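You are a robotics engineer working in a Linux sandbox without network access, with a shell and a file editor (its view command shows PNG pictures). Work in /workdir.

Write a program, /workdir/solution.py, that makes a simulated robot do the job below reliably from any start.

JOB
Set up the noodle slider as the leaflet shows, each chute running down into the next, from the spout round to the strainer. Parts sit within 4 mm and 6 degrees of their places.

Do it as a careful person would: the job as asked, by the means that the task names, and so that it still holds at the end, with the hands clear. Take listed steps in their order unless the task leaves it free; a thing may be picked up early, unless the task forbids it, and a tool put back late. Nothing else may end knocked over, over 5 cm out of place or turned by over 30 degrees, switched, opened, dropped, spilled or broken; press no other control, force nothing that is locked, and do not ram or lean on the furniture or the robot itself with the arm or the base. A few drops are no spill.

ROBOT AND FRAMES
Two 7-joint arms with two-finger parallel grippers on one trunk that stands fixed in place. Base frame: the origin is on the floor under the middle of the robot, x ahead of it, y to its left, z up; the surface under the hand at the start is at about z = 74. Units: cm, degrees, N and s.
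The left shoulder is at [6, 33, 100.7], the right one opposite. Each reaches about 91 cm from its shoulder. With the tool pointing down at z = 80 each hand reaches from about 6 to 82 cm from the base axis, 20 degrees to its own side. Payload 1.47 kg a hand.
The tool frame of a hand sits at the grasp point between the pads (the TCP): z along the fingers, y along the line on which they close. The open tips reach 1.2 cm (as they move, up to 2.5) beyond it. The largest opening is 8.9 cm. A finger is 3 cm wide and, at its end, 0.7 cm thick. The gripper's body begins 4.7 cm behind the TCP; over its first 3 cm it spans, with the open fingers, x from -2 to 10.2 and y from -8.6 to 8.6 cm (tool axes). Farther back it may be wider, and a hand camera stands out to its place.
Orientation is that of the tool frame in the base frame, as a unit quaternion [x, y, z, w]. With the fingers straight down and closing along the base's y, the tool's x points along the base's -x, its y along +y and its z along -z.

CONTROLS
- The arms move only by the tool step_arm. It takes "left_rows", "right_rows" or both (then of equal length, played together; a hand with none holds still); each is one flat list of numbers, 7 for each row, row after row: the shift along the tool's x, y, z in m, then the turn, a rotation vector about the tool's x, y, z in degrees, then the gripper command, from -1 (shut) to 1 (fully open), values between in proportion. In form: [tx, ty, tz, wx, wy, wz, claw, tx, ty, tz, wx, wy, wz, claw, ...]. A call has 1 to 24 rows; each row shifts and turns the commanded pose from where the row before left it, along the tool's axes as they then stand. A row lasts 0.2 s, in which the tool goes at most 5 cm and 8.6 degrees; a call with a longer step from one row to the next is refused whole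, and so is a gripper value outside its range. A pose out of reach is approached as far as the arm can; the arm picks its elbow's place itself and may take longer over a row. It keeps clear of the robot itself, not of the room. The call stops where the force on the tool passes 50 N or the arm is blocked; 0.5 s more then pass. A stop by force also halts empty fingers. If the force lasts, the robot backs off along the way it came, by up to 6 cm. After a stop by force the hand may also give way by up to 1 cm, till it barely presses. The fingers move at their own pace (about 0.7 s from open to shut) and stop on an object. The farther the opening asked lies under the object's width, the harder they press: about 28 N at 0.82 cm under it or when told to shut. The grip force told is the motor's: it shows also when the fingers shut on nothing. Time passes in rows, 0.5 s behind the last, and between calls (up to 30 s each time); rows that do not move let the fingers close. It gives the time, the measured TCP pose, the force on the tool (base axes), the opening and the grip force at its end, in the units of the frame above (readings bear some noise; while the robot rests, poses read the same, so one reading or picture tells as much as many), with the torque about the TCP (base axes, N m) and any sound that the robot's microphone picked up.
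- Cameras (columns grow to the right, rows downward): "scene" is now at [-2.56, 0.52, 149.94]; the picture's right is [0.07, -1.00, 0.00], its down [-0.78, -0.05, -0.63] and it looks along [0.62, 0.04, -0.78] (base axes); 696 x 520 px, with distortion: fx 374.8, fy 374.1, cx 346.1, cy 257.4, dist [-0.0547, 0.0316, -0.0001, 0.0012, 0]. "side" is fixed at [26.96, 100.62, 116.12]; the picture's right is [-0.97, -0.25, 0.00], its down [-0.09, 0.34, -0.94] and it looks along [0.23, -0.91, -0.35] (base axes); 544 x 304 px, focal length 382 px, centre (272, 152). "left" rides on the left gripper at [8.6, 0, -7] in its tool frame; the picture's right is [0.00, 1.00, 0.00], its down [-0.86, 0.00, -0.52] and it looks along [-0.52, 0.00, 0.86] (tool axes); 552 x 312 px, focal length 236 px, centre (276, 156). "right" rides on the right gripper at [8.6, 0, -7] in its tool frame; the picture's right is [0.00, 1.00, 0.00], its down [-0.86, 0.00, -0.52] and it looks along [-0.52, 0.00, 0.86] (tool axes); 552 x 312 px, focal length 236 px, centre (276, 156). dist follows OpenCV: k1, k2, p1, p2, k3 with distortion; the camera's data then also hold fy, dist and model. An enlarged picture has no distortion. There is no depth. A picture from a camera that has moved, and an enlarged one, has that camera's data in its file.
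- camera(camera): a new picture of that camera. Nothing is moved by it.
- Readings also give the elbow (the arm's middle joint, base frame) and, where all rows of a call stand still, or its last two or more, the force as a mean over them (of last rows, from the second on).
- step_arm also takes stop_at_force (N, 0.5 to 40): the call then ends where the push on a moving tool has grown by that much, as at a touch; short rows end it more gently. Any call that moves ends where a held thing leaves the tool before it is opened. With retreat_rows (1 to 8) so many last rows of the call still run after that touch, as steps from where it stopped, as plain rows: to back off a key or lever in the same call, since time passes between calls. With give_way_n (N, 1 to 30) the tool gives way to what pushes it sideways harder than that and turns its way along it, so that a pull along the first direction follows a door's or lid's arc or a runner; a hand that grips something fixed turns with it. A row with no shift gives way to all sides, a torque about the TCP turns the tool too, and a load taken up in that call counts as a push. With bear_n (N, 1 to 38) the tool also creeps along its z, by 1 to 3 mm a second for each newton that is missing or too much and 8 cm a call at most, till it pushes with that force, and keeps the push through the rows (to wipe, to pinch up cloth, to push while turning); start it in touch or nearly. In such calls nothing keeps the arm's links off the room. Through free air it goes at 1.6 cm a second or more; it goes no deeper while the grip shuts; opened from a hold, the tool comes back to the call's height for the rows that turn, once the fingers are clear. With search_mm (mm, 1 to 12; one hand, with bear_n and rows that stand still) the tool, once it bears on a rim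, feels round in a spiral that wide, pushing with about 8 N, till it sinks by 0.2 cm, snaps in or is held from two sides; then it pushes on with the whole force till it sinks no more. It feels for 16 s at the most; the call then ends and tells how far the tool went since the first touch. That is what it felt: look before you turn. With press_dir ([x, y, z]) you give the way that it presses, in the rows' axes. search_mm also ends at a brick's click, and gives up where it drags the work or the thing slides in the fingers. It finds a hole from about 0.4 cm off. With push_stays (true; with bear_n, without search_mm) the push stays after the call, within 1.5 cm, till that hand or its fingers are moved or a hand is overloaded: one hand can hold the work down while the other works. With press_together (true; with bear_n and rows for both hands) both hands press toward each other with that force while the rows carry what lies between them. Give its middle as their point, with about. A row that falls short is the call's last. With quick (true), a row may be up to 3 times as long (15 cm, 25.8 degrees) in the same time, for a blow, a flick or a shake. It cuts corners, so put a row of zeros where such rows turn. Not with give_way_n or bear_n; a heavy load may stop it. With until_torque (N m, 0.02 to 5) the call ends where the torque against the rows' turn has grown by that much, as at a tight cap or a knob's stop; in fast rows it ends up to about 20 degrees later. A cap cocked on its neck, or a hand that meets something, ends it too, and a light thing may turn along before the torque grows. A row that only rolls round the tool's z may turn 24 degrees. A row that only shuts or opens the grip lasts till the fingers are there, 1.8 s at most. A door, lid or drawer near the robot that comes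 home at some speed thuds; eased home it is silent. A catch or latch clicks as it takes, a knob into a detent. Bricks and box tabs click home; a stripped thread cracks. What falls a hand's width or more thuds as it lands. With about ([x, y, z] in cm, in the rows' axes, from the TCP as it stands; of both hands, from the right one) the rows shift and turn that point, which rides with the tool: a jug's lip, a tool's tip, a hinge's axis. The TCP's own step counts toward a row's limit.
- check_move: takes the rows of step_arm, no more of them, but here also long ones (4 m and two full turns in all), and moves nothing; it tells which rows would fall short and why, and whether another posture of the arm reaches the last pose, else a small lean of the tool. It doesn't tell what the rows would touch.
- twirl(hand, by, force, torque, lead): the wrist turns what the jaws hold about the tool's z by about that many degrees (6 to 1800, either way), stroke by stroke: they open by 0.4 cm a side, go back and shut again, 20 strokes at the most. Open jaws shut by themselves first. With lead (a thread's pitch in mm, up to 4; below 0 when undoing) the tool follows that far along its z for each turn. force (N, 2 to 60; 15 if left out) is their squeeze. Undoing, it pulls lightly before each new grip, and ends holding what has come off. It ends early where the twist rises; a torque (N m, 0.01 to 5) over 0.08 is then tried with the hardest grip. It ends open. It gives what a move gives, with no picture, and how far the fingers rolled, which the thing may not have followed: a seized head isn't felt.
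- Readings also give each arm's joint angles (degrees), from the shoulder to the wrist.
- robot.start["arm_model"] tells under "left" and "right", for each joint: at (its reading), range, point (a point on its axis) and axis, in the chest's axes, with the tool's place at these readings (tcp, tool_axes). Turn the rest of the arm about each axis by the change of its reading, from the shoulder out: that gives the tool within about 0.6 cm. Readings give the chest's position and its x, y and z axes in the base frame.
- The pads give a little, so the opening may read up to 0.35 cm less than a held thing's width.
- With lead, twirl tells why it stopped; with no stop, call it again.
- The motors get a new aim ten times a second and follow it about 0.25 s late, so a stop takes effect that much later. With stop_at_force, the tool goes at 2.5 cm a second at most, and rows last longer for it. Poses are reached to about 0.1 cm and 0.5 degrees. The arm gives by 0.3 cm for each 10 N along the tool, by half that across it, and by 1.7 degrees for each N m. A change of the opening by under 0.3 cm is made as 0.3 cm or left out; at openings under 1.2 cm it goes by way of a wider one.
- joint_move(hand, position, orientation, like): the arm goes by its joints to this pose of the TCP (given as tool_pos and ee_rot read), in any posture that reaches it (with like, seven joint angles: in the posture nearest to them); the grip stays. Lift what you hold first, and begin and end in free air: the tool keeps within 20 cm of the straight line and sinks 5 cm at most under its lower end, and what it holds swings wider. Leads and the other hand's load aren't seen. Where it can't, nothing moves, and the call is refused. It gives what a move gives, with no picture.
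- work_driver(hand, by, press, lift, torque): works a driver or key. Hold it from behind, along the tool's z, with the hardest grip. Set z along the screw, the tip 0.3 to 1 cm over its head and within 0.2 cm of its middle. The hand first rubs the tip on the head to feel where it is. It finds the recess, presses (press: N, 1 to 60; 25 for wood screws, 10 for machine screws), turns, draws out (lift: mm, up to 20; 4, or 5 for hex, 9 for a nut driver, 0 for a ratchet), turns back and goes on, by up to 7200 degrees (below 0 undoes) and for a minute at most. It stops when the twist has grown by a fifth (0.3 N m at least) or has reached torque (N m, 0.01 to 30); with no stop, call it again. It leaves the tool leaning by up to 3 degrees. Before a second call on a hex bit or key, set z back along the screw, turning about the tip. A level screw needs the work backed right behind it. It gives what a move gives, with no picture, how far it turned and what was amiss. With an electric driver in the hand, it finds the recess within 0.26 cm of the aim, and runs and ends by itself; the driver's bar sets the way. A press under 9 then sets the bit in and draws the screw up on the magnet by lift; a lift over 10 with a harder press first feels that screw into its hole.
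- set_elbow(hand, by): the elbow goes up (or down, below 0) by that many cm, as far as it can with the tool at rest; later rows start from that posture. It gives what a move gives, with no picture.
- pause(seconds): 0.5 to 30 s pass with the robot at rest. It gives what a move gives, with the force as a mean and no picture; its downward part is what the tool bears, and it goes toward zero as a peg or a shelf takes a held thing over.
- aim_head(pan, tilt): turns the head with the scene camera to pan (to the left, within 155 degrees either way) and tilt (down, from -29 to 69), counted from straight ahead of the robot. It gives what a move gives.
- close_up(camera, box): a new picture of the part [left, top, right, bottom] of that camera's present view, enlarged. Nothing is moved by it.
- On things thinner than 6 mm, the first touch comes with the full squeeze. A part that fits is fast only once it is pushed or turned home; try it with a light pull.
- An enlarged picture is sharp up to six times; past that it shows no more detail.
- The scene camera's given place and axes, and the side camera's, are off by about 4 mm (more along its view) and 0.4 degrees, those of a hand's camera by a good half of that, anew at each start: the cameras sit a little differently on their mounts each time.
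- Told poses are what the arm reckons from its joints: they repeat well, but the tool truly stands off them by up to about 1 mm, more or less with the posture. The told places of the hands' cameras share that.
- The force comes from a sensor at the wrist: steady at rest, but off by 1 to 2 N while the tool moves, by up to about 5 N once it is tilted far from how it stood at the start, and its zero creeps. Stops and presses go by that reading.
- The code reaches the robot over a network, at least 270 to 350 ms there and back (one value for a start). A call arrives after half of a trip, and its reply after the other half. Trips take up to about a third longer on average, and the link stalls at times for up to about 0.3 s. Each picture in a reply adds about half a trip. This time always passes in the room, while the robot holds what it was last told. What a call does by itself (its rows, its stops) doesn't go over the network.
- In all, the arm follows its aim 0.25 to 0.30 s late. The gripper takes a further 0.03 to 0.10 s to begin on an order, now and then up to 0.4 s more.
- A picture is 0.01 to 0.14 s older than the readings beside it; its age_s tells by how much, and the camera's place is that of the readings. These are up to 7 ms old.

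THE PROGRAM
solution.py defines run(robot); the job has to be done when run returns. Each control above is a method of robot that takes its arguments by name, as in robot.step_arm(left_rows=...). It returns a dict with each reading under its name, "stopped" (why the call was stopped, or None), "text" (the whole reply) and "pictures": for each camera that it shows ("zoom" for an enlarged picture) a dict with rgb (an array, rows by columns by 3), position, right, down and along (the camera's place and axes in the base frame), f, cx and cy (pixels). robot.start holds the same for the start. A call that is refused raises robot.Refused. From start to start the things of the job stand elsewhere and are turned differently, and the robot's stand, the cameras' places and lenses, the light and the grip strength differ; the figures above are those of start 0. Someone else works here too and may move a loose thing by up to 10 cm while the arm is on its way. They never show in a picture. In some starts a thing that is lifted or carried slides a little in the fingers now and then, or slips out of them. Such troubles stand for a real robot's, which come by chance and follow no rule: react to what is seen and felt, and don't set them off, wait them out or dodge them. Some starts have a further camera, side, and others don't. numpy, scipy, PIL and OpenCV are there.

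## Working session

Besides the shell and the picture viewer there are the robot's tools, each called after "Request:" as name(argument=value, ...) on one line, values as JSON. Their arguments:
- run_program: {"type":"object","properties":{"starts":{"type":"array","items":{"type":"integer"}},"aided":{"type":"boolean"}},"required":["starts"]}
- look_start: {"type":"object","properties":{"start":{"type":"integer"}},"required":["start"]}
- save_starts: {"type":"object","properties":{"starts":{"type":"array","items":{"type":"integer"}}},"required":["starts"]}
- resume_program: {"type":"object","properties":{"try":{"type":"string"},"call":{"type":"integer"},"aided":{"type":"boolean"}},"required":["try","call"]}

Start 0 reads:
clock: 0.0
left_tool_pos: [40.05, 40.41, 104.98]
left_ee_rot: [0.0, 1.0, 0.0, 0.0]
left_contact_force: [0.0, 0.0, 0.0]
left_moment: [0.0, 0.0, 0.0]
left_grip_width: 8.88
left_grasp_force: 0.0
left_joint angles: [-40.6, -28.0, 22.5, 127.5, 10.5, 78.8, 157.4]
left_elbow: [0.12, 25.29, 128.8]
right_tool_pos: [39.08, -2.48, 106.25]
right_ee_rot: [-0.001, 1.0, 0.0, 0.0]
right_contact_force: [0.0, 0.0, 0.0]
right_moment: [0.0, 0.0, 0.0]
right_grip_width: 8.88
right_grasp_force: 0.0
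right_joint angles: [80.0, -7.1, -35.0, 107.5, -4.1, 78.3, -134.0]
right_elbow: [9.11, -32.9, 130.3]
chest position: [-0.0, -0.01, 100.72]
chest axes: [[1.0, 0.0, 0.0], [0.0, 1.0, 0.0], [0.0, 0.0, 1.0]]
head pan, tilt: [3.9, 51.3]
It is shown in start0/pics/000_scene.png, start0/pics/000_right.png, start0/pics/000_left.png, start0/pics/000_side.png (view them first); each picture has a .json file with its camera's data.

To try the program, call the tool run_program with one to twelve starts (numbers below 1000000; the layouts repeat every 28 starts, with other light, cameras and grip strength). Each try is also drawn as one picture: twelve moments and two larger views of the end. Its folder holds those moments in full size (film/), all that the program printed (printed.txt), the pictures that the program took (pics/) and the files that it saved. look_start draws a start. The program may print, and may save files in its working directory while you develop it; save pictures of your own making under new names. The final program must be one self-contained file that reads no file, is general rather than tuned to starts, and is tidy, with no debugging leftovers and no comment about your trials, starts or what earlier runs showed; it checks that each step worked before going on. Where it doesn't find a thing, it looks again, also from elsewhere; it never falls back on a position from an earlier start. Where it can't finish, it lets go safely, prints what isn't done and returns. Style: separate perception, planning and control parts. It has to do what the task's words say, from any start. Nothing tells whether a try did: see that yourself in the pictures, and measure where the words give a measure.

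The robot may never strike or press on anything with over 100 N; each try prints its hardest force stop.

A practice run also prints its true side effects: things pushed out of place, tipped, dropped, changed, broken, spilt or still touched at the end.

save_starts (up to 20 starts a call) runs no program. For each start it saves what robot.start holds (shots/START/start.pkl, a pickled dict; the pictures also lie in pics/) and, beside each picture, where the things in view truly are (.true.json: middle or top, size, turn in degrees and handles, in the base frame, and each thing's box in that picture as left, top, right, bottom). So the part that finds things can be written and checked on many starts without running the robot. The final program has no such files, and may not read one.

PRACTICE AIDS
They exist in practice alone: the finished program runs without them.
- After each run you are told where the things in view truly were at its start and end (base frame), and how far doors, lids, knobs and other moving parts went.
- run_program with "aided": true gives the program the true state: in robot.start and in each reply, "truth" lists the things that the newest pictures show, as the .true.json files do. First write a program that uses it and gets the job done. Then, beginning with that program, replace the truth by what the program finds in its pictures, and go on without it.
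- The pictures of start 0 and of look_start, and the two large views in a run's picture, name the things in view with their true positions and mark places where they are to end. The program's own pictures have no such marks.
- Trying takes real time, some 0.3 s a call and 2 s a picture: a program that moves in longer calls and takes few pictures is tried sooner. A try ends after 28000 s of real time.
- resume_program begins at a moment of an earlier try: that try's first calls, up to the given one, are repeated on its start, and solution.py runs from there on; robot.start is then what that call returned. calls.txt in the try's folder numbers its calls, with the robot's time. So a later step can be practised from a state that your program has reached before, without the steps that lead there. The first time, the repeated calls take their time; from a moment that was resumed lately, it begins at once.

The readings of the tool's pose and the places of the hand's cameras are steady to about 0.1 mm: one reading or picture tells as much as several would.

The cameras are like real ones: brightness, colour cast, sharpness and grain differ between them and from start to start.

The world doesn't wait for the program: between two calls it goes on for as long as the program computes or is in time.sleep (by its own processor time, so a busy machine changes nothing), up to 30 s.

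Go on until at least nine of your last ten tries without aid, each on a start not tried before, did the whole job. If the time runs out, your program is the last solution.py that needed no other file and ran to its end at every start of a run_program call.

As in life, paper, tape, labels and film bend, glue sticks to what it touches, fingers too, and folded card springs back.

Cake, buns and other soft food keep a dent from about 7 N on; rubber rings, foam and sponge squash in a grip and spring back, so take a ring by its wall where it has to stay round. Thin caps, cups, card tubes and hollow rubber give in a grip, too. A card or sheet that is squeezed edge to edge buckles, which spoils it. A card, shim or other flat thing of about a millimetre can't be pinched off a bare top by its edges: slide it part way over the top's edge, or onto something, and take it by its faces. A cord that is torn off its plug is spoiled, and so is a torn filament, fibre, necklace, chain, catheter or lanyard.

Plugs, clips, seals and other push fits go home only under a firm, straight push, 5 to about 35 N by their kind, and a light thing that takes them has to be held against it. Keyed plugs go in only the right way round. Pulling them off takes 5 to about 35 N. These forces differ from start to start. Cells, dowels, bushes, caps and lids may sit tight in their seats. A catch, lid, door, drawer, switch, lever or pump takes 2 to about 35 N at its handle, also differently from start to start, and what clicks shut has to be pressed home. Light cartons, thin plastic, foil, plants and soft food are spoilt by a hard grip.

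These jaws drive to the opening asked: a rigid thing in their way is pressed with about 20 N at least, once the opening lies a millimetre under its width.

```bash
cd /workdir; ls -laR . | head -50; cat start0/pics/*.json; nproc; free -g
```

```text
.:
total 16
drwxr-xr-x  4 agent agent 4096 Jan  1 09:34 .
drwxr-xr-x 22 root  root  4096 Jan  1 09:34 ..
drwxr-xr-x  2 agent agent 4096 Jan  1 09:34 pics
drwxr-xr-x  3 agent agent 4096 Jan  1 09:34 start0

./pics:
total 8
drwxr-xr-x 2 agent agent 4096 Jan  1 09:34 .
drwxr-xr-x 4 agent agent 4096 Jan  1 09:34 ..

./start0:
total 12
drwxr-xr-x 3 agent agent 4096 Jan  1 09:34 .
drwxr-xr-x 4 agent agent 4096 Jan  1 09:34 ..
drwxr-xr-x 2 agent agent 4096 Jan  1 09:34 pics

./start0/pics:
total 1284
drwxr-xr-x 2 agent agent   4096 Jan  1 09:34 .
drwxr-xr-x 3 agent agent   4096 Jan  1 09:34 ..
-rw-r--r-- 1 agent agent    193 Jan  1  1970 000_left.json
-rw-r--r-- 1 agent agent 211566 Jan  1  1970 000_left.png
-rw-r--r-- 1 agent agent    191 Jan  1  1970 000_right.json
-rw-r--r-- 1 agent agent 250146 Jan  1  1970 000_right.png
-rw-r--r-- 1 agent agent    273 Jan  1  1970 000_scene.json
-rw-r--r-- 1 agent agent 526999 Jan  1  1970 000_scene.png
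-rw-r--r-- 1 agent agent    196 Jan  1  1970 000_side.json
-rw-r--r-- 1 agent agent 291998 Jan  1  1970 000_side.png
{"position": [31.56, 40.38, 111.94], "right": [0.0001, 1.0, 0.0022], "down": [0.8557, -0.0013, 0.5176], "along": [0.5176, 0.0018, -0.8557], "f": 236.2, "cx": 276.0, "cy": 156.0, "age_s": 0.018}{"position": [30.45, -2.57, 113.34], "right": [-0.0, 1.0, 0.0017], "down": [0.8557, -0.0009, 0.5174], "along": [0.5174, 0.0016, -0.8557], "f": 236.2, "cx": 276.0, "cy": 156.0, "age_s": 0.025}{"position": [-2.56, 0.52, 149.94], "right": [0.0677, -0.9977, 0.0], "down": [-0.7785, -0.0528, -0.6255], "along": [0.624, 0.0424, -0.7802], "f": 374.8, "cx": 346.1, "cy": 257.4, "fy": 374.1, "dist": [-0.0547, 0.0316, -0.0001, 0.0012, 0], "model": "radial", "age_s": 0.034}{"position": [26.96, 100.62, 116.12], "right": [-0.9693, -0.246, 0.0], "down": [-0.0868, 0.3419, -0.9357], "along": [0.2301, -0.907, -0.3527], "f": 381.5, "cx": 272.0, "cy": 152.0, "age_s": 0.102}2
               total        used        free      shared  buff/cache   available
Mem:               3           0           3           0           0           3
Swap:              0           0           0
```

View /workdir/start0/pics/000_scene.png

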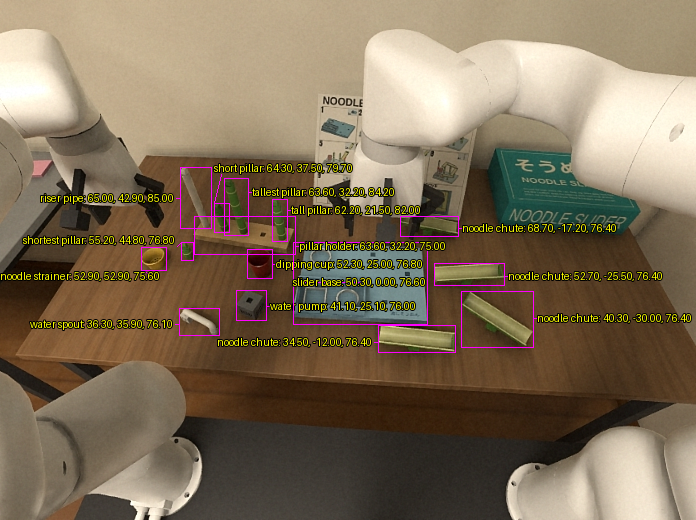

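View /workdir/start0/pics/000_right.png

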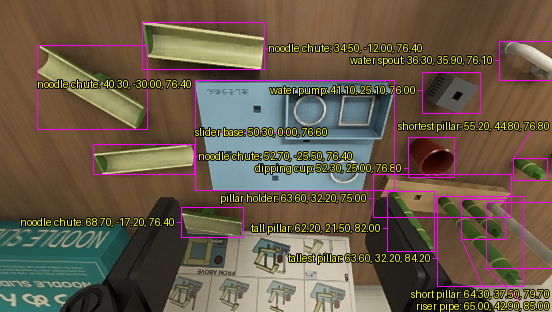

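View /workdir/start0/pics/000_left.png

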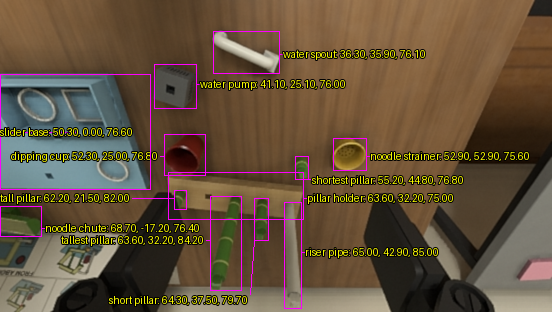

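View /workdir/start0/pics/000_side.png

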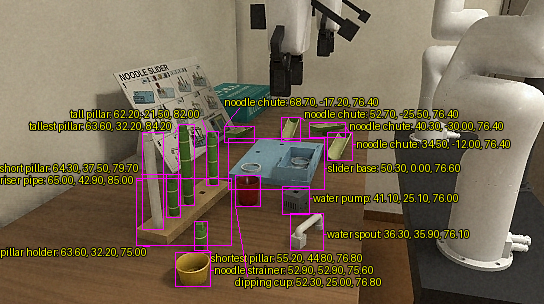

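Request:
save_starts(starts=[0,1,2,3,4,5,6,7,8,9,10,11,12,13])

```text
shots/0: start.pkl, pics/000_scene.true.json, pics/000_right.true.json, pics/000_left.true.json, pics/000_side.true.json
shots/1: start.pkl, pics/000_scene.true.json, pics/000_right.true.json, pics/000_left.true.json, pics/000_side.true.json
shots/2: start.pkl, pics/000_scene.true.json, pics/000_right.true.json, pics/000_left.true.json, pics/000_side.true.json
shots/3: start.pkl, pics/000_scene.true.json, pics/000_right.true.json, pics/000_left.true.json, pics/000_side.true.json
shots/4: start.pkl, pics/000_scene.true.json, pics/000_right.true.json, pics/000_left.true.json, pics/000_side.true.json
shots/5: start.pkl, pics/000_scene.true.json, pics/000_right.true.json, pics/000_left.true.json, pics/000_side.true.json
shots/6: start.pkl, pics/000_scene.true.json, pics/000_right.true.json, pics/000_left.true.json, pics/000_side.true.json
shots/7: start.pkl, pics/000_scene.true.json, pics/000_right.true.json, pics/000_left.true.json, pics/000_side.true.json
shots/8: start.pkl, pics/000_scene.true.json, pics/000_right.true.json, pics/000_left.true.json, pics/000_side.true.json
shots/9: start.pkl, pics/000_scene.true.json, pics/000_right.true.json, pics/000_left.true.json, pics/000_side.true.json
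shots/10: start.pkl, pics/000_scene.true.json, pics/000_right.true.json, pics/000_left.true.json, pics/000_side.true.json
shots/11: start.pkl, pics/000_scene.true.json, pics/000_right.true.json, pics/000_left.true.json, pics/000_side.true.json
shots/12: start.pkl, pics/000_scene.true.json, pics/000_right.true.json, pics/000_left.true.json, pics/000_side.true.json
shots/13: start.pkl, pics/000_scene.true.json, pics/000_right.true.json, pics/000_left.true.json, pics/000_side.true.json
```

```bash
cd /workdir; ls -R shots/0; cat shots/0/pics/000_scene.true.json; python3 -c "
import pickle
s=pickle.load(open('shots/0/start.pkl','rb'))
for k,v in s.items():
    if k=='pictures':
        for c,p in v.items(): print(c,{a:(b if a!='rgb' else b.shape) for a,b in p.items()})
    else: print(k,repr(v))
"; python3 -c "import cv2, scipy, numpy; print(cv2.__version__, scipy.__version__, numpy.__version__)"; python3 --version; pip list 2>/dev/null
```

```text
shots/0:
pics
start.pkl

shots/0/pics:
000_left.json
000_left.png
000_left.true.json
000_right.json
000_right.png
000_right.true.json
000_scene.json
000_scene.png
000_scene.true.json
000_side.json
000_side.png
000_side.true.json
{"time_s": 0.0, "things": [{"name": "shortest pillar", "centre": [55.2, 44.8, 76.8], "size": [2.2, 2.2, 5.6], "yaw": -165.0, "tilt": 0, "foot_top_z": [74.0, 79.6], "box": [181, 242, 193, 260]}, {"name": "noodle chute", "centre": [34.5, -12.0, 76.4], "size": [15.4, 4.2, 4.8], "yaw": 83.0, "tilt": 0, "foot_top_z": [74.0, 78.8], "box": [378, 325, 455, 352]}, {"name": "short pillar", "centre": [64.3, 37.5, 79.7], "size": [2.2, 2.2, 10.1], "yaw": -98.0, "tilt": 0, "foot_top_z": [74.7, 84.8], "box": [214, 203, 229, 232]}, {"name": "noodle chute", "centre": [40.3, -30.0, 76.4], "size": [15.4, 4.2, 4.8], "yaw":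 -123.0, "tilt": 0, "foot_top_z": [74.0, 78.8], "box": [461, 291, 533, 347]}, {"name": "tall pillar", "centre": [62.2, 21.5, 82.0], "size": [2.2, 2.2, 14.6], "yaw": -98.0, "tilt": 0, "foot_top_z": [74.7, 89.3], "box": [272, 199, 287, 241]}, {"name": "noodle chute", "centre": [52.7, -25.5, 76.4], "size": [15.4, 4.2, 4.8], "yaw": 93.0, "tilt": 0, "foot_top_z": [74.0, 78.8], "box": [434, 263, 504, 285]}, {"name": "tallest pillar", "centre": [63.6, 32.2, 84.2], "size": [2.2, 2.2, 19.1], "yaw": -98.0, "tilt": 0, "foot_top_z": [74.7, 93.8], "box": [224, 178, 248, 235]}, {"name": "noodle chute", "centre": [68.7, -17.2, 76.4], "size": [15.4, 4.2, 4.8], "yaw": -95.0, "tilt": 0, "foot_top_z": [74.0, 78.8], "box": [400, 216, 458, 236]}, {"name": "water pump", "centre": [41.1, 25.1, 76.0], "size": [4.4, 4.4, 4.0], "yaw": -110.0, "tilt": 0, "foot_top_z": [74.0, 78.0], "box": [236, 290, 266, 320]}, {"name": "noodle strainer", "centre": [52.9, 52.9, 75.6], "size": [5.6, 5.3, 3.2], "yaw": -105.0, "tilt": 0, "foot_top_z": [74.0, 77.2], "box": [141, 247, 166, 270]}, {"name": "dipping cup", "centre": [52.3, 25.0, 76.8], "size": [5.6, 5.3, 5.5], "yaw": 96.0, "tilt": 0, "foot_top_z": [74.0, 79.5], "box": [247, 249, 272, 278]}, {"name": "riser pipe", "centre": [65.0, 42.9, 85.0], "size": [1.9, 1.9, 20.6], "yaw": -98.0, "tilt": 0, "foot_top_z": [74.7, 95.3], "box": [180, 167, 211, 228]}, {"name": "water spout", "centre": [36.3, 35.9, 76.1], "size": [9.6, 2.2, 4.1], "yaw": -113.0, "tilt": 0, "foot_top_z": [74.0, 78.1], "box": [179, 308, 219, 335]}, {"name": "slider base", "centre": [50.3, 0.0, 76.6], "size": [30.0, 21.3, 5.2], "yaw": -90.0, "tilt": 0, "foot_top_z": [74.0, 79.2], "box": [293, 242, 427, 324]}, {"name": "pillar holder", "centre": [63.6, 32.2, 75.0], "size": [26.0, 7.2, 2.0], "yaw":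 -98.0, "tilt": 0, "foot_top_z": [74.0, 76.0], "box": [194, 216, 295, 254]}]}stopped None
text 'clock: 0.0\nleft_tool_pos: [40.05, 40.41, 104.98]\nleft_ee_rot: [0.0, 1.0, 0.0, 0.0]\nleft_contact_force: [0.0, 0.0, 0.0]\nleft_moment: [0.0, 0.0, 0.0]\nleft_grip_width: 8.88\nleft_grasp_force: 0.0\nleft_joint angles: [-40.6, -28.0, 22.5, 127.5, 10.5, 78.8, 157.4]\nleft_elbow: [0.12, 25.29, 128.8]\nright_tool_pos: [39.08, -2.48, 106.25]\nright_ee_rot: [-0.001, 1.0, 0.0, 0.0]\nright_contact_force: [0.0, 0.0, 0.0]\nright_moment: [0.0, 0.0, 0.0]\nright_grip_width: 8.88\nright_grasp_force: 0.0\nright_joint angles: [80.0, -7.1, -35.0, 107.5, -4.1, 78.3, -134.0]\nright_elbow: [9.11, -32.9, 130.3]\nchest position: [-0.0, -0.01, 100.72]\nchest axes: [[1.0, 0.0, 0.0], [0.0, 1.0, 0.0], [0.0, 0.0, 1.0]]\nhead pan, tilt: [3.9, 51.3]'
clock 0.0
left_tool_pos [40.05, 40.41, 104.98]
left_ee_rot [0.0, 1.0, 0.0, 0.0]
left_contact_force [0.0, 0.0, 0.0]
left_moment [0.0, 0.0, 0.0]
left_grip_width 8.88
left_grasp_force 0.0
left_joint angles [-40.6, -28.0, 22.5, 127.5, 10.5, 78.8, 157.4]
left_elbow [0.12, 25.29, 128.8]
right_tool_pos [39.08, -2.48, 106.25]
right_ee_rot [-0.001, 1.0, 0.0, 0.0]
right_contact_force [0.0, 0.0, 0.0]
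right_moment [0.0, 0.0, 0.0]
right_grip_width 8.88
right_grasp_force 0.0
right_joint angles [80.0, -7.1, -35.0, 107.5, -4.1, 78.3, -134.0]
right_elbow [9.11, -32.9, 130.3]
chest position [-0.0, -0.01, 100.72]
chest axes [[1.0, 0.0, 0.0], [0.0, 1.0, 0.0], [0.0, 0.0, 1.0]]
head pan, tilt [3.9, 51.3]
scene {'position': array([ -2.56,   0.52, 149.94]), 'right': array([ 0.0677, -0.9977,  0.    ]), 'down': array([-0.7785, -0.0528, -0.6255]), 'along': array([ 0.624 ,  0.0424, -0.7802]), 'f': 374.8, 'cx': 346.1, 'cy': 257.4, 'fy': 374.1, 'dist': array([-0.0547,  0.0316, -0.0001,  0.0012,  0.    ]), 'model': 'radial', 'age_s': 0.034, 'rgb': (520, 696, 3)}
right {'position': array([ 30.45,  -2.57, 113.34]), 'right': array([-0.    ,  1.    ,  0.0017]), 'down': array([ 0.8557, -0.0009,  0.5174]), 'along': array([ 0.5174,  0.0016, -0.8557]), 'f': 236.2, 'cx': 276.0, 'cy': 156.0, 'age_s': 0.025, 'rgb': (312, 552, 3)}
left {'position': array([ 31.56,  40.38, 111.94]), 'right': array([1.0e-04, 1.0e+00, 2.2e-03]), 'down': array([ 0.8557, -0.0013,  0.5176]), 'along': array([ 0.5176,  0.0018, -0.8557]), 'f': 236.2, 'cx': 276.0, 'cy': 156.0, 'age_s': 0.018, 'rgb': (312, 552, 3)}
side {'position': array([ 26.96, 100.62, 116.12]), 'right': array([-0.9693, -0.246 ,  0.    ]), 'down': array([-0.0868,  0.3419, -0.9357]), 'along': array([ 0.2301, -0.907 , -0.3527]), 'f': 381.5, 'cx': 272.0, 'cy': 152.0, 'age_s': 0.102, 'rgb': (304, 544, 3)}
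arm_model {'left': {'at': [-40.63, -27.99, 22.52, 127.55, 10.54, 78.77, 157.44], 'range': [[-175.0, 175.0], [-116.0, 118.0], [-175.0, 175.0], [-3.0, 181.0], [-175.0, 175.0], [-95.0, 178.0], [-175.0, 175.0]], 'point': [[6.0, 33.0, 0.0], [6.0, 33.0, 0.0], [-4.43, 24.05, 25.87], [0.12, 25.31, 28.15], [33.05, 37.48, 28.96], [33.05, 37.48, 28.96], [40.07, 40.4, 19.26]], 'axis': [[0.0, 0.0, -1.0], [-0.6512, 0.7589, 0.0], [0.3561, 0.3056, -0.8831], [-0.3449, 0.9213, 0.1797], [-0.9056, -0.377, 0.1945], [-0.3843, 0.9232, 0.0002], [-0.0001, -0.0003, 1.0]], 'slides': [False, False, False, False, False, False, False], 'tcp': [40.07, 40.41, 4.28], 'tool_axes': [[-1.0, -0.0007, -0.0001], [-0.0007, 1.0, 0.0003], [0.0001, 0.0003, -1.0]]}, 'right': {'at': [80.05, -7.06, -34.99, 107.51, -4.12, 78.33, -133.98], 'range': [[-175.0, 175.0], [-116.0, 118.0], [-175.0, 175.0], [-3.0, 181.0], [-175.0, 175.0], [-95.0, 178.0], [-175.0, 175.0]], 'point': [[6.0, -33.0, 0.0], [6.0, -33.0, 0.0], [5.38, -36.55, 29.08], [9.08, -32.86, 29.61], [33.82, -7.95, 30.24], [33.82, -7.95, 30.24], [39.09, -2.48, 20.53]], 'axis': [[0.0, 0.0, 1.0], [-0.9849, 0.1729, 0.0], [-0.0212, -0.1211, 0.9924], [-0.7086, 0.7021, 0.0705], [0.679, 0.7056, -0.2026], [-0.7205, 0.6934, 0.0002], [-0.0004, -0.0002, -1.0]], 'slides': [False, False, False, False, False, False, False], 'tcp': [39.09, -2.48, 5.55], 'tool_axes': [[-1.0, -0.0013, 0.0004], [-0.0013, 1.0, -0.0002], [-0.0004, -0.0002, -1.0]]}}
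4.12.0 1.16.1 2.3.5
Python 3.13.15
```

```bash
cd /workdir; mkdir -p tmp; cat > montage.py <<'EOF'
import sys, cv2, numpy as np
def montage(ims, cols, scale=1):
    ims=[cv2.resize(i,None,fx=scale,fy=scale,interpolation=cv2.INTER_AREA if scale<1 else cv2.INTER_CUBIC) if scale!=1 else i for i in ims]
    h=max(i.shape[0] for i in ims); w=max(i.shape[1] for i in ims)
    rows=(len(ims)+cols-1)//cols
    M=np.zeros((rows*h,cols*w,3),np.uint8)
    for k,i in enumerate(ims):
        M[(k//cols)*h:(k//cols)*h+i.shape[0],(k%cols)*w:(k%cols)*w+i.shape[1]]=i
    return M
if __name__=='__main__':
    out=sys.argv[1]; cols=int(sys.argv[2]); sc=float(sys.argv[3])
    ims=[]
    for f in sys.argv[4:]:
        i=cv2.imread(f); cv2.putText(i,f[-28:],(4,14),0,0.45,(0,255,255),1); ims.append(i)
    cv2.imwrite(out,montage(ims,cols,sc))
EOF
python3 montage.py tmp/m1.png 3 1 shots/{1,2,3,4,5,6}/pics/000_scene.png; python3 montage.py tmp/m2.png 3 1 shots/{7,8,9,10,11,12}/pics/000_scene.png
python3 - <<'EOF'
import json,glob
for s in range(14):
    d={}
    for f in glob.glob(f'/workdir/shots/{s}/pics/*.true.json'):
        for t in json.load(open(f))['things']:
            d[(t['name'],tuple(t['centre']))]=t
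    print('start',s)
    for k in sorted(d):
        t=d[k]; print('   ',t['name'],t['centre'],t['size'],t['yaw'],t['tilt'],t['foot_top_z'], [x for x in t if x not in('name','centre','size','yaw','tilt','foot_top_z','box')])
EOF
```

```text
start 0
    dipping cup [52.3, 25.0, 76.8] [5.6, 5.3, 5.5] 96.0 0 [74.0, 79.5] []
    noodle chute [34.5, -12.0, 76.4] [15.4, 4.2, 4.8] 83.0 0 [74.0, 78.8] []
    noodle chute [40.3, -30.0, 76.4] [15.4, 4.2, 4.8] -123.0 0 [74.0, 78.8] []
    noodle chute [52.7, -25.5, 76.4] [15.4, 4.2, 4.8] 93.0 0 [74.0, 78.8] []
    noodle chute [68.7, -17.2, 76.4] [15.4, 4.2, 4.8] -95.0 0 [74.0, 78.8] []
    noodle strainer [52.9, 52.9, 75.6] [5.6, 5.3, 3.2] -105.0 0 [74.0, 77.2] []
    pillar holder [63.6, 32.2, 75.0] [26.0, 7.2, 2.0] -98.0 0 [74.0, 76.0] []
    riser pipe [65.0, 42.9, 85.0] [1.9, 1.9, 20.6] -98.0 0 [74.7, 95.3] []
    short pillar [64.3, 37.5, 79.7] [2.2, 2.2, 10.1] -98.0 0 [74.7, 84.8] []
    shortest pillar [55.2, 44.8, 76.8] [2.2, 2.2, 5.6] -165.0 0 [74.0, 79.6] []
    slider base [50.3, 0.0, 76.6] [30.0, 21.3, 5.2] -90.0 0 [74.0, 79.2] []
    tall pillar [62.2, 21.5, 82.0] [2.2, 2.2, 14.6] -98.0 0 [74.7, 89.3] []
    tallest pillar [63.6, 32.2, 84.2] [2.2, 2.2, 19.1] -98.0 0 [74.7, 93.8] []
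    water pump [41.1, 25.1, 76.0] [4.4, 4.4, 4.0] -110.0 0 [74.0, 78.0] []
    water spout [36.3, 35.9, 76.1] [9.6, 2.2, 4.1] -113.0 0 [74.0, 78.1] []
start 1
    dipping cup [28.8, -8.1, 76.8] [5.6, 5.3, 5.5] 40.0 0 [74.0, 79.5] []
    noodle chute [26.0, -36.0, 76.4] [15.4, 4.2, 4.8] 91.0 0 [74.0, 78.8] []
    noodle chute [36.5, -41.3, 76.4] [15.4, 4.2, 4.8] -93.0 0 [74.0, 78.8] []
    noodle chute [49.9, -41.4, 76.4] [15.4, 4.2, 4.8] -83.0 0 [74.0, 78.8] []
    noodle chute [66.5, -36.1, 76.4] [15.4, 4.2, 4.8] 105.0 0 [74.0, 78.8] []
    noodle strainer [43.4, 19.3, 75.6] [5.6, 5.3, 3.2] -64.0 0 [74.0, 77.2] []
    pillar holder [53.7, 21.7, 75.0] [26.0, 7.2, 2.0] -93.0 0 [74.0, 76.0] []
    riser pipe [54.3, 32.4, 85.0] [1.9, 1.9, 20.6] -93.0 0 [74.7, 95.3] []
    short pillar [54.0, 27.0, 79.7] [2.2, 2.2, 10.1] -93.0 0 [74.7, 84.8] []
    shortest pillar [70.6, 27.0, 76.8] [2.2, 2.2, 5.6] 72.0 0 [74.0, 79.6] []
    slider base [45.3, -10.0, 76.6] [30.0, 21.3, 5.2] -90.0 0 [74.0, 79.2] []
    slider leaflet [71.4, -0.1, 87.3] [42.0, 19.3, 26.5] -92.0 0 [74.0, 100.5] []
    tall pillar [53.0, 10.9, 82.0] [2.2, 2.2, 14.6] -93.0 0 [74.7, 89.3] []
    tallest pillar [53.7, 21.7, 84.2] [2.2, 2.2, 19.1] -93.0 0 [74.7, 93.8] []
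    water pump [49.3, 42.0, 76.0] [4.4, 4.4, 4.0] 174.0 0 [74.0, 78.0] []
    water spout [34.9, 22.3, 76.1] [9.6, 2.2, 4.1] 106.0 0 [74.0, 78.1] []
start 2
    dipping cup [76.8, 41.9, 76.8] [5.6, 5.3, 5.5] -23.0 0 [74.0, 79.5] []
    noodle chute [32.8, 0.8, 76.4] [15.4, 4.2, 4.8] -99.0 0 [74.0, 78.8] []
    noodle chute [35.6, -34.9, 76.4] [15.4, 4.2, 4.8] 60.0 0 [74.0, 78.8] []
    noodle chute [53.8, -27.4, 76.4] [15.4, 4.2, 4.8] -92.0 0 [74.0, 78.8] []
    noodle chute [64.9, -37.5, 76.4] [15.4, 4.2, 4.8] 84.0 0 [74.0, 78.8] []
    noodle strainer [43.5, 25.4, 75.6] [5.6, 5.3, 3.2] -66.0 0 [74.0, 77.2] []
    pillar holder [59.5, 31.5, 75.0] [26.0, 7.2, 2.0] -90.0 0 [74.0, 76.0] []
    riser pipe [59.5, 42.3, 85.0] [1.9, 1.9, 20.6] -90.0 0 [74.7, 95.3] []
    short pillar [59.5, 36.9, 79.7] [2.2, 2.2, 10.1] -90.0 0 [74.7, 84.8] []
    shortest pillar [48.3, 39.4, 76.8] [2.2, 2.2, 5.6] 115.0 0 [74.0, 79.6] []
    slider base [50.3, 0.0, 76.6] [30.0, 21.3, 5.2] -90.0 0 [74.0, 79.2] []
    slider leaflet [78.8, 2.3, 87.3] [42.0, 19.3, 26.5] -101.0 0 [74.0, 100.5] []
    tall pillar [59.5, 20.7, 82.0] [2.2, 2.2, 14.6] -90.0 0 [74.7, 89.3] []
    tallest pillar [59.5, 31.5, 84.2] [2.2, 2.2, 19.1] -90.0 0 [74.7, 93.8] []
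    water pump [71.7, 32.4, 76.0] [4.4, 4.4, 4.0] -8.0 0 [74.0, 78.0] []
    water spout [32.6, 13.6, 76.1] [9.6, 2.2, 4.1] 23.0 0 [74.0, 78.1] []
start 3
    dipping cup [34.4, 32.0, 76.8] [5.6, 5.3, 5.5] 171.0 0 [74.0, 79.5] []
    noodle chute [28.2, -12.1, 76.4] [15.4, 4.2, 4.8] 108.0 0 [74.0, 78.8] []
    noodle chute [38.1, -31.2, 76.4] [15.4, 4.2, 4.8] -99.0 0 [74.0, 78.8] []
    noodle chute [54.1, -30.6, 76.4] [15.4, 4.2, 4.8] 69.0 0 [74.0, 78.8] []
    noodle chute [60.4, -2.7, 76.4] [15.4, 4.2, 4.8] -88.0 0 [74.0, 78.8] []
    noodle strainer [26.5, 10.8, 75.6] [5.6, 5.3, 3.2] -152.0 0 [74.0, 77.2] []
    pillar holder [56.4, 29.0, 75.0] [26.0, 7.2, 2.0] -102.0 0 [74.0, 76.0] []
    riser pipe [58.7, 39.5, 85.0] [1.9, 1.9, 20.6] -102.0 0 [74.7, 95.3] []
    short pillar [57.5, 34.3, 79.7] [2.2, 2.2, 10.1] -102.0 0 [74.7, 84.8] []
    shortest pillar [27.1, 18.4, 76.8] [2.2, 2.2, 5.6] -3.0 0 [74.0, 79.6] []
    slider base [45.3, -5.0, 76.6] [30.0, 21.3, 5.2] -90.0 0 [74.0, 79.2] []
    slider leaflet [78.8, -0.5, 87.3] [42.0, 19.3, 26.5] -91.0 0 [74.0, 100.5] []
    tall pillar [54.0, 18.4, 82.0] [2.2, 2.2, 14.6] -102.0 0 [74.7, 89.3] []
    tallest pillar [56.4, 29.0, 84.2] [2.2, 2.2, 19.1] -102.0 0 [74.7, 93.8] []
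    water pump [44.2, 30.9, 76.0] [4.4, 4.4, 4.0] 113.0 0 [74.0, 78.0] []
    water spout [39.2, 45.0, 76.1] [9.6, 2.2, 4.1] -25.0 0 [74.0, 78.1] []
start 4
    dipping cup [48.3, 46.6, 76.8] [5.6, 5.3, 5.5] -20.0 0 [74.0, 79.5] []
    noodle chute [34.1, -16.6, 76.4] [15.4, 4.2, 4.8] 18.0 0 [74.0, 78.8] []
    noodle chute [39.1, -30.5, 76.4] [15.4, 4.2, 4.8] -101.0 0 [74.0, 78.8] []
    noodle chute [46.5, -24.0, 76.4] [15.4, 4.2, 4.8] 88.0 0 [74.0, 78.8] []
    noodle chute [58.5, -23.2, 76.4] [15.4, 4.2, 4.8] -118.0 0 [74.0, 78.8] []
    noodle strainer [32.6, 52.7, 75.6] [5.6, 5.3, 3.2] -179.0 0 [74.0, 77.2] []
    pillar holder [58.4, 37.3, 75.0] [26.0, 7.2, 2.0] -91.0 0 [74.0, 76.0] []
    riser pipe [58.7, 48.1, 85.0] [1.9, 1.9, 20.6] -91.0 0 [74.7, 95.3] []
    short pillar [58.5, 42.7, 79.7] [2.2, 2.2, 10.1] -91.0 0 [74.7, 84.8] []
    shortest pillar [61.9, 16.0, 76.8] [2.2, 2.2, 5.6] 48.0 0 [74.0, 79.6] []
    slider base [45.3, 5.0, 76.6] [30.0, 21.3, 5.2] -90.0 0 [74.0, 79.2] []
    slider leaflet [77.2, 8.4, 87.3] [42.0, 19.3, 26.5] -93.0 0 [74.0, 100.5] []
    tall pillar [58.1, 26.5, 82.0] [2.2, 2.2, 14.6] -91.0 0 [74.7, 89.3] []
    tallest pillar [58.4, 37.3, 84.2] [2.2, 2.2, 19.1] -91.0 0 [74.7, 93.8] []
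    water pump [43.0, 30.5, 76.0] [4.4, 4.4, 4.0] -150.0 0 [74.0, 78.0] []
    water spout [25.3, 22.3, 76.1] [9.6, 2.2, 4.1] -96.0 0 [74.0, 78.1] []
start 5
    dipping cup [48.5, 39.5, 76.8] [5.6, 5.3, 5.5] -81.0 0 [74.0, 79.5] []
    noodle chute [36.7, -30.5, 76.4] [15.4, 4.2, 4.8] 90.0 0 [74.0, 78.8] []
    noodle chute [43.6, -26.7, 76.4] [15.4, 4.2, 4.8] -93.0 0 [74.0, 78.8] []
    noodle chute [51.2, -26.1, 76.4] [15.4, 4.2, 4.8] 89.0 0 [74.0, 78.8] []
    noodle chute [62.2, -32.0, 76.4] [15.4, 4.2, 4.8] -107.0 0 [74.0, 78.8] []
    noodle strainer [48.6, 22.4, 75.6] [5.6, 5.3, 3.2] -14.0 0 [74.0, 77.2] []
    pillar holder [65.4, 33.8, 75.0] [26.0, 7.2, 2.0] -82.0 0 [74.0, 76.0] []
    riser pipe [63.9, 44.5, 85.0] [1.9, 1.9, 20.6] -82.0 0 [74.7, 95.3] []
    short pillar [64.6, 39.2, 79.7] [2.2, 2.2, 10.1] -82.0 0 [74.7, 84.8] []
    shortest pillar [47.8, 30.5, 76.8] [2.2, 2.2, 5.6] 24.0 0 [74.0, 79.6] []
    slider base [50.3, 0.0, 76.6] [30.0, 21.3, 5.2] -90.0 0 [74.0, 79.2] []
    slider leaflet [81.5, -3.1, 87.3] [42.0, 19.3, 26.5] -92.0 0 [74.0, 100.5] []
    tall pillar [66.8, 23.1, 82.0] [2.2, 2.2, 14.6] -82.0 0 [74.7, 89.3] []
    tallest pillar [65.4, 33.8, 84.2] [2.2, 2.2, 19.1] -82.0 0 [74.7, 93.8] []
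    water pump [30.2, 8.5, 76.0] [4.4, 4.4, 4.0] 35.0 0 [74.0, 78.0] []
    water spout [33.5, 36.6, 76.1] [9.6, 2.2, 4.1] -172.0 0 [74.0, 78.1] []
start 6
    dipping cup [29.7, 20.7, 76.8] [5.6, 5.3, 5.5] -74.0 0 [74.0, 79.5] []
    noodle chute [29.1, -35.4, 76.4] [15.4, 4.2, 4.8] -77.0 0 [74.0, 78.8] []
    noodle chute [49.1, -27.5, 76.4] [15.4, 4.2, 4.8] -129.0 0 [74.0, 78.8] []
    noodle chute [60.2, -29.9, 76.4] [15.4, 4.2, 4.8] -96.0 0 [74.0, 78.8] []
    noodle chute [62.2, -4.2, 76.4] [15.4, 4.2, 4.8] -92.0 0 [74.0, 78.8] []
    noodle strainer [28.8, 32.0, 75.6] [5.6, 5.3, 3.2] 79.0 0 [74.0, 77.2] []
    pillar holder [57.4, 35.2, 75.0] [26.0, 7.2, 2.0] -88.0 0 [74.0, 76.0] []
    riser pipe [57.1, 46.0, 85.0] [1.9, 1.9, 20.6] -88.0 0 [74.7, 95.3] []
    short pillar [57.2, 40.6, 79.7] [2.2, 2.2, 10.1] -88.0 0 [74.7, 84.8] []
    shortest pillar [36.0, 47.0, 76.8] [2.2, 2.2, 5.6] -120.0 0 [74.0, 79.6] []
    slider base [45.3, 0.0, 76.6] [30.0, 21.3, 5.2] -90.0 0 [74.0, 79.2] []
    slider leaflet [77.4, 1.0, 87.3] [42.0, 19.3, 26.5] -88.0 0 [74.0, 100.5] []
    tall pillar [57.7, 24.4, 82.0] [2.2, 2.2, 14.6] -88.0 0 [74.7, 89.3] []
    tallest pillar [57.4, 35.2, 84.2] [2.2, 2.2, 19.1] -88.0 0 [74.7, 93.8] []
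    water pump [60.9, 10.6, 76.0] [4.4, 4.4, 4.0] -4.0 0 [74.0, 78.0] []
    water spout [27.5, 3.0, 76.1] [9.6, 2.2, 4.1] 34.0 0 [74.0, 78.1] []
start 7
    dipping cup [42.8, 41.7, 76.8] [5.6, 5.3, 5.5] -72.0 0 [74.0, 79.5] []
    noodle chute [27.8, -33.5, 76.4] [15.4, 4.2, 4.8] 85.0 0 [74.0, 78.8] []
    noodle chute [40.3, -32.7, 76.4] [15.4, 4.2, 4.8] -103.0 0 [74.0, 78.8] []
    noodle chute [52.0, -25.2, 76.4] [15.4, 4.2, 4.8] -96.0 0 [74.0, 78.8] []
    noodle chute [56.6, -40.9, 76.4] [15.4, 4.2, 4.8] 6.0 0 [74.0, 78.8] []
    noodle strainer [69.0, 24.2, 75.6] [5.6, 5.3, 3.2] -80.0 0 [74.0, 77.2] []
    pillar holder [52.8, 34.4, 75.0] [26.0, 7.2, 2.0] -90.0 0 [74.0, 76.0] []
    riser pipe [52.8, 45.2, 85.0] [1.9, 1.9, 20.6] -90.0 0 [74.7, 95.3] []
    short pillar [52.8, 39.8, 79.7] [2.2, 2.2, 10.1] -90.0 0 [74.7, 84.8] []
    shortest pillar [70.4, 44.8, 76.8] [2.2, 2.2, 5.6] 82.0 0 [74.0, 79.6] []
    slider base [45.3, 0.0, 76.6] [30.0, 21.3, 5.2] -90.0 0 [74.0, 79.2] []
    slider leaflet [74.3, -7.5, 87.3] [42.0, 19.3, 26.5] -108.0 0 [74.0, 100.5] []
    tall pillar [52.8, 23.6, 82.0] [2.2, 2.2, 14.6] -90.0 0 [74.7, 89.3] []
    tallest pillar [52.8, 34.4, 84.2] [2.2, 2.2, 19.1] -90.0 0 [74.7, 93.8] []
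    water pump [33.6, 22.4, 76.0] [4.4, 4.4, 4.0] -10.0 0 [74.0, 78.0] []
    water spout [27.7, 15.0, 76.1] [9.6, 2.2, 4.1] 171.0 0 [74.0, 78.1] []
start 8
    dipping cup [38.1, 39.4, 76.8] [5.6, 5.3, 5.5] -22.0 0 [74.0, 79.5] []
    noodle chute [33.5, -14.1, 76.4] [15.4, 4.2, 4.8] -75.0 0 [74.0, 78.8] []
    noodle chute [42.4, -29.4, 76.4] [15.4, 4.2, 4.8] -90.0 0 [74.0, 78.8] []
    noodle chute [51.1, -24.8, 76.4] [15.4, 4.2, 4.8] 75.0 0 [74.0, 78.8] []
    noodle chute [64.1, -20.4, 76.4] [15.4, 4.2, 4.8] -116.0 0 [74.0, 78.8] []
    noodle strainer [64.8, 56.8, 75.6] [5.6, 5.3, 3.2] -132.0 0 [74.0, 77.2] []
    pillar holder [49.8, 37.4, 75.0] [26.0, 7.2, 2.0] -99.0 0 [74.0, 76.0] []
    riser pipe [51.5, 48.1, 85.0] [1.9, 1.9, 20.6] -99.0 0 [74.7, 95.3] []
    short pillar [50.6, 42.7, 79.7] [2.2, 2.2, 10.1] -99.0 0 [74.7, 84.8] []
    shortest pillar [66.5, -8.2, 76.8] [2.2, 2.2, 5.6] -163.0 0 [74.0, 79.6] []
    slider base [50.3, 5.0, 76.6] [30.0, 21.3, 5.2] -90.0 0 [74.0, 79.2] []
    slider leaflet [84.4, 8.1, 87.3] [42.0, 19.3, 26.5] -93.0 0 [74.0, 100.5] []
    tall pillar [48.2, 26.7, 82.0] [2.2, 2.2, 14.6] -99.0 0 [74.7, 89.3] []
    tallest pillar [49.8, 37.4, 84.2] [2.2, 2.2, 19.1] -99.0 0 [74.7, 93.8] []
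    water pump [66.8, 13.2, 76.0] [4.4, 4.4, 4.0] -64.0 0 [74.0, 78.0] []
    water spout [34.5, 22.5, 76.1] [9.6, 2.2, 4.1] 103.0 0 [74.0, 78.1] []
start 9
    dipping cup [43.7, 26.6, 76.8] [5.6, 5.3, 5.5] -172.0 0 [74.0, 79.5] []
    noodle chute [36.5, -27.9, 76.4] [15.4, 4.2, 4.8] 84.0 0 [74.0, 78.8] []
    noodle chute [46.9, -25.6, 76.4] [15.4, 4.2, 4.8] -100.0 0 [74.0, 78.8] []
    noodle chute [55.2, -30.9, 76.4] [15.4, 4.2, 4.8] 93.0 0 [74.0, 78.8] []
    noodle chute [70.6, -31.7, 76.4] [15.4, 4.2, 4.8] 71.0 0 [74.0, 78.8] []
    noodle strainer [41.3, 42.6, 75.6] [5.6, 5.3, 3.2] -132.0 0 [74.0, 77.2] []
    pillar holder [62.4, 35.4, 75.0] [26.0, 7.2, 2.0] -87.0 0 [74.0, 76.0] []
    riser pipe [61.9, 46.2, 85.0] [1.9, 1.9, 20.6] -87.0 0 [74.7, 95.3] []
    short pillar [62.1, 40.8, 79.7] [2.2, 2.2, 10.1] -87.0 0 [74.7, 84.8] []
    shortest pillar [59.2, 18.7, 76.8] [2.2, 2.2, 5.6] 160.0 0 [74.0, 79.6] []
    slider base [55.3, 0.0, 76.6] [30.0, 21.3, 5.2] -90.0 0 [74.0, 79.2] []
    tall pillar [63.0, 24.6, 82.0] [2.2, 2.2, 14.6] -87.0 0 [74.7, 89.3] []
    tallest pillar [62.4, 35.4, 84.2] [2.2, 2.2, 19.1] -87.0 0 [74.7, 93.8] []
    water pump [36.1, -0.4, 76.0] [4.4, 4.4, 4.0] 16.0 0 [74.0, 78.0] []
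    water spout [38.6, 12.6, 76.1] [9.6, 2.2, 4.1] -89.0 0 [74.0, 78.1] []
start 10
    dipping cup [45.7, 49.9, 76.8] [5.6, 5.3, 5.5] -105.0 0 [74.0, 79.5] []
    noodle chute [24.6, -37.7, 76.4] [15.4, 4.2, 4.8] 86.0 0 [74.0, 78.8] []
    noodle chute [32.3, -35.5, 76.4] [15.4, 4.2, 4.8] -94.0 0 [74.0, 78.8] []
    noodle chute [49.6, -34.4, 76.4] [15.4, 4.2, 4.8] 95.0 0 [74.0, 78.8] []
    noodle chute [56.2, -30.0, 76.4] [15.4, 4.2, 4.8] 88.0 0 [74.0, 78.8] []
    noodle strainer [28.1, 11.2, 75.6] [5.6, 5.3, 3.2] -91.0 0 [74.0, 77.2] []
    pillar holder [55.1, 25.4, 75.0] [26.0, 7.2, 2.0] -93.0 0 [74.0, 76.0] []
    riser pipe [55.7, 36.2, 85.0] [1.9, 1.9, 20.6] -93.0 0 [74.7, 95.3] []
    short pillar [55.4, 30.8, 79.7] [2.2, 2.2, 10.1] -93.0 0 [74.7, 84.8] []
    shortest pillar [26.5, 25.5, 76.8] [2.2, 2.2, 5.6] -56.0 0 [74.0, 79.6] []
    slider base [45.3, -5.0, 76.6] [30.0, 21.3, 5.2] -90.0 0 [74.0, 79.2] []
    slider leaflet [78.6, -8.8, 87.3] [42.0, 19.3, 26.5] -91.0 0 [74.0, 100.5] []
    tall pillar [54.6, 14.6, 82.0] [2.2, 2.2, 14.6] -93.0 0 [74.7, 89.3] []
    tallest pillar [55.1, 25.4, 84.2] [2.2, 2.2, 19.1] -93.0 0 [74.7, 93.8] []
    water pump [73.3, 20.9, 76.0] [4.4, 4.4, 4.0] 81.0 0 [74.0, 78.0] []
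    water spout [39.3, 23.1, 76.1] [9.6, 2.2, 4.1] -65.0 0 [74.0, 78.1] []
start 11
    dipping cup [40.9, 24.7, 76.8] [5.6, 5.3, 5.5] 105.0 0 [74.0, 79.5] []
    noodle chute [39.2, -41.3, 76.4] [15.4, 4.2, 4.8] -68.0 0 [74.0, 78.8] []
    noodle chute [48.7, -43.4, 76.4] [15.4, 4.2, 4.8] -84.0 0 [74.0, 78.8] []
    noodle chute [57.6, -36.3, 76.4] [15.4, 4.2, 4.8] 97.0 0 [74.0, 78.8] []
    noodle chute [68.9, -40.8, 76.4] [15.4, 4.2, 4.8] 89.0 0 [74.0, 78.8] []
    noodle strainer [70.9, 2.5, 75.6] [5.6, 5.3, 3.2] -3.0 0 [74.0, 77.2] []
    riser pipe [69.4, 35.1, 85.0] [1.9, 1.9, 20.6] -89.0 0 [74.7, 95.3] []
    short pillar [69.5, 29.7, 79.7] [2.2, 2.2, 10.1] -89.0 0 [74.7, 84.8] []
    shortest pillar [53.0, 21.0, 76.8] [2.2, 2.2, 5.6] 84.0 0 [74.0, 79.6] []
    slider base [55.3, -10.0, 76.6] [30.0, 21.3, 5.2] -90.0 0 [74.0, 79.2] []
    tall pillar [69.7, 13.5, 82.0] [2.2, 2.2, 14.6] -89.0 0 [74.7, 89.3] []
    tallest pillar [69.6, 24.3, 84.2] [2.2, 2.2, 19.1] -89.0 0 [74.7, 93.8] []
    water pump [58.9, 33.5, 76.0] [4.4, 4.4, 4.0] -41.0 0 [74.0, 78.0] []
    water spout [48.9, 15.1, 76.1] [9.6, 2.2, 4.1] -3.0 0 [74.0, 78.1] []
start 12
    dipping cup [71.6, 26.8, 76.8] [5.6, 5.3, 5.5] -167.0 0 [74.0, 79.5] []
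    noodle chute [37.4, -15.5, 76.4] [15.4, 4.2, 4.8] -77.0 0 [74.0, 78.8] []
    noodle chute [39.4, -46.4, 76.4] [15.4, 4.2, 4.8] -67.0 0 [74.0, 78.8] []
    noodle chute [56.0, -41.3, 76.4] [15.4, 4.2, 4.8] -70.0 0 [74.0, 78.8] []
    noodle chute [68.6, -36.0, 76.4] [15.4, 4.2, 4.8] -93.0 0 [74.0, 78.8] []
    noodle strainer [49.5, 11.4, 75.6] [5.6, 5.3, 3.2] 77.0 0 [74.0, 77.2] []
    pillar holder [60.5, 20.4, 75.0] [26.0, 7.2, 2.0] -97.0 0 [74.0, 76.0] []
    riser pipe [61.7, 31.1, 85.0] [1.9, 1.9, 20.6] -97.0 0 [74.7, 95.3] []
    short pillar [61.1, 25.8, 79.7] [2.2, 2.2, 10.1] -97.0 0 [74.7, 84.8] []
    shortest pillar [41.8, 33.8, 76.8] [2.2, 2.2, 5.6] -140.0 0 [74.0, 79.6] []
    slider base [55.3, -10.0, 76.6] [30.0, 21.3, 5.2] -90.0 0 [74.0, 79.2] []
    tall pillar [59.2, 9.7, 82.0] [2.2, 2.2, 14.6] -97.0 0 [74.7, 89.3] []
    tallest pillar [60.5, 20.4, 84.2] [2.2, 2.2, 19.1] -97.0 0 [74.7, 93.8] []
    water pump [35.4, 0.5, 76.0] [4.4, 4.4, 4.0] 154.0 0 [74.0, 78.0] []
    water spout [60.8, 46.8, 76.1] [9.6, 2.2, 4.1] 7.0 0 [74.0, 78.1] []
start 13
    dipping cup [44.3, 37.3, 76.8] [5.6, 5.3, 5.5] 135.0 0 [74.0, 79.5] []
    noodle chute [38.2, -32.5, 76.4] [15.4, 4.2, 4.8] -76.0 0 [74.0, 78.8] []
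    noodle chute [47.7, -35.6, 76.4] [15.4, 4.2, 4.8] -76.0 0 [74.0, 78.8] []
    noodle chute [56.8, -41.0, 76.4] [15.4, 4.2, 4.8] 88.0 0 [74.0, 78.8] []
    noodle chute [64.9, -43.9, 76.4] [15.4, 4.2, 4.8] -106.0 0 [74.0, 78.8] []
    noodle strainer [37.3, -4.3, 75.6] [5.6, 5.3, 3.2] 94.0 0 [74.0, 77.2] []
    pillar holder [66.4, 21.8, 75.0] [26.0, 7.2, 2.0] -102.0 0 [74.0, 76.0] []
    riser pipe [68.6, 32.4, 85.0] [1.9, 1.9, 20.6] -102.0 0 [74.7, 95.3] []
    short pillar [67.5, 27.1, 79.7] [2.2, 2.2, 10.1] -102.0 0 [74.7, 84.8] []
    shortest pillar [46.4, 11.8, 76.8] [2.2, 2.2, 5.6] 51.0 0 [74.0, 79.6] []
    slider base [55.3, -10.0, 76.6] [30.0, 21.3, 5.2] -90.0 0 [74.0, 79.2] []
    tall pillar [64.3, 11.2, 82.0] [2.2, 2.2, 14.6] -102.0 0 [74.7, 89.3] []
    tallest pillar [66.4, 21.8, 84.2] [2.2, 2.2, 19.1] -102.0 0 [74.7, 93.8] []
    water pump [59.6, 40.0, 76.0] [4.4, 4.4, 4.0] -38.0 0 [74.0, 78.0] []
    water spout [52.2, 16.9, 76.1] [9.6, 2.2, 4.1] 112.0 0 [74.0, 78.1] []
```

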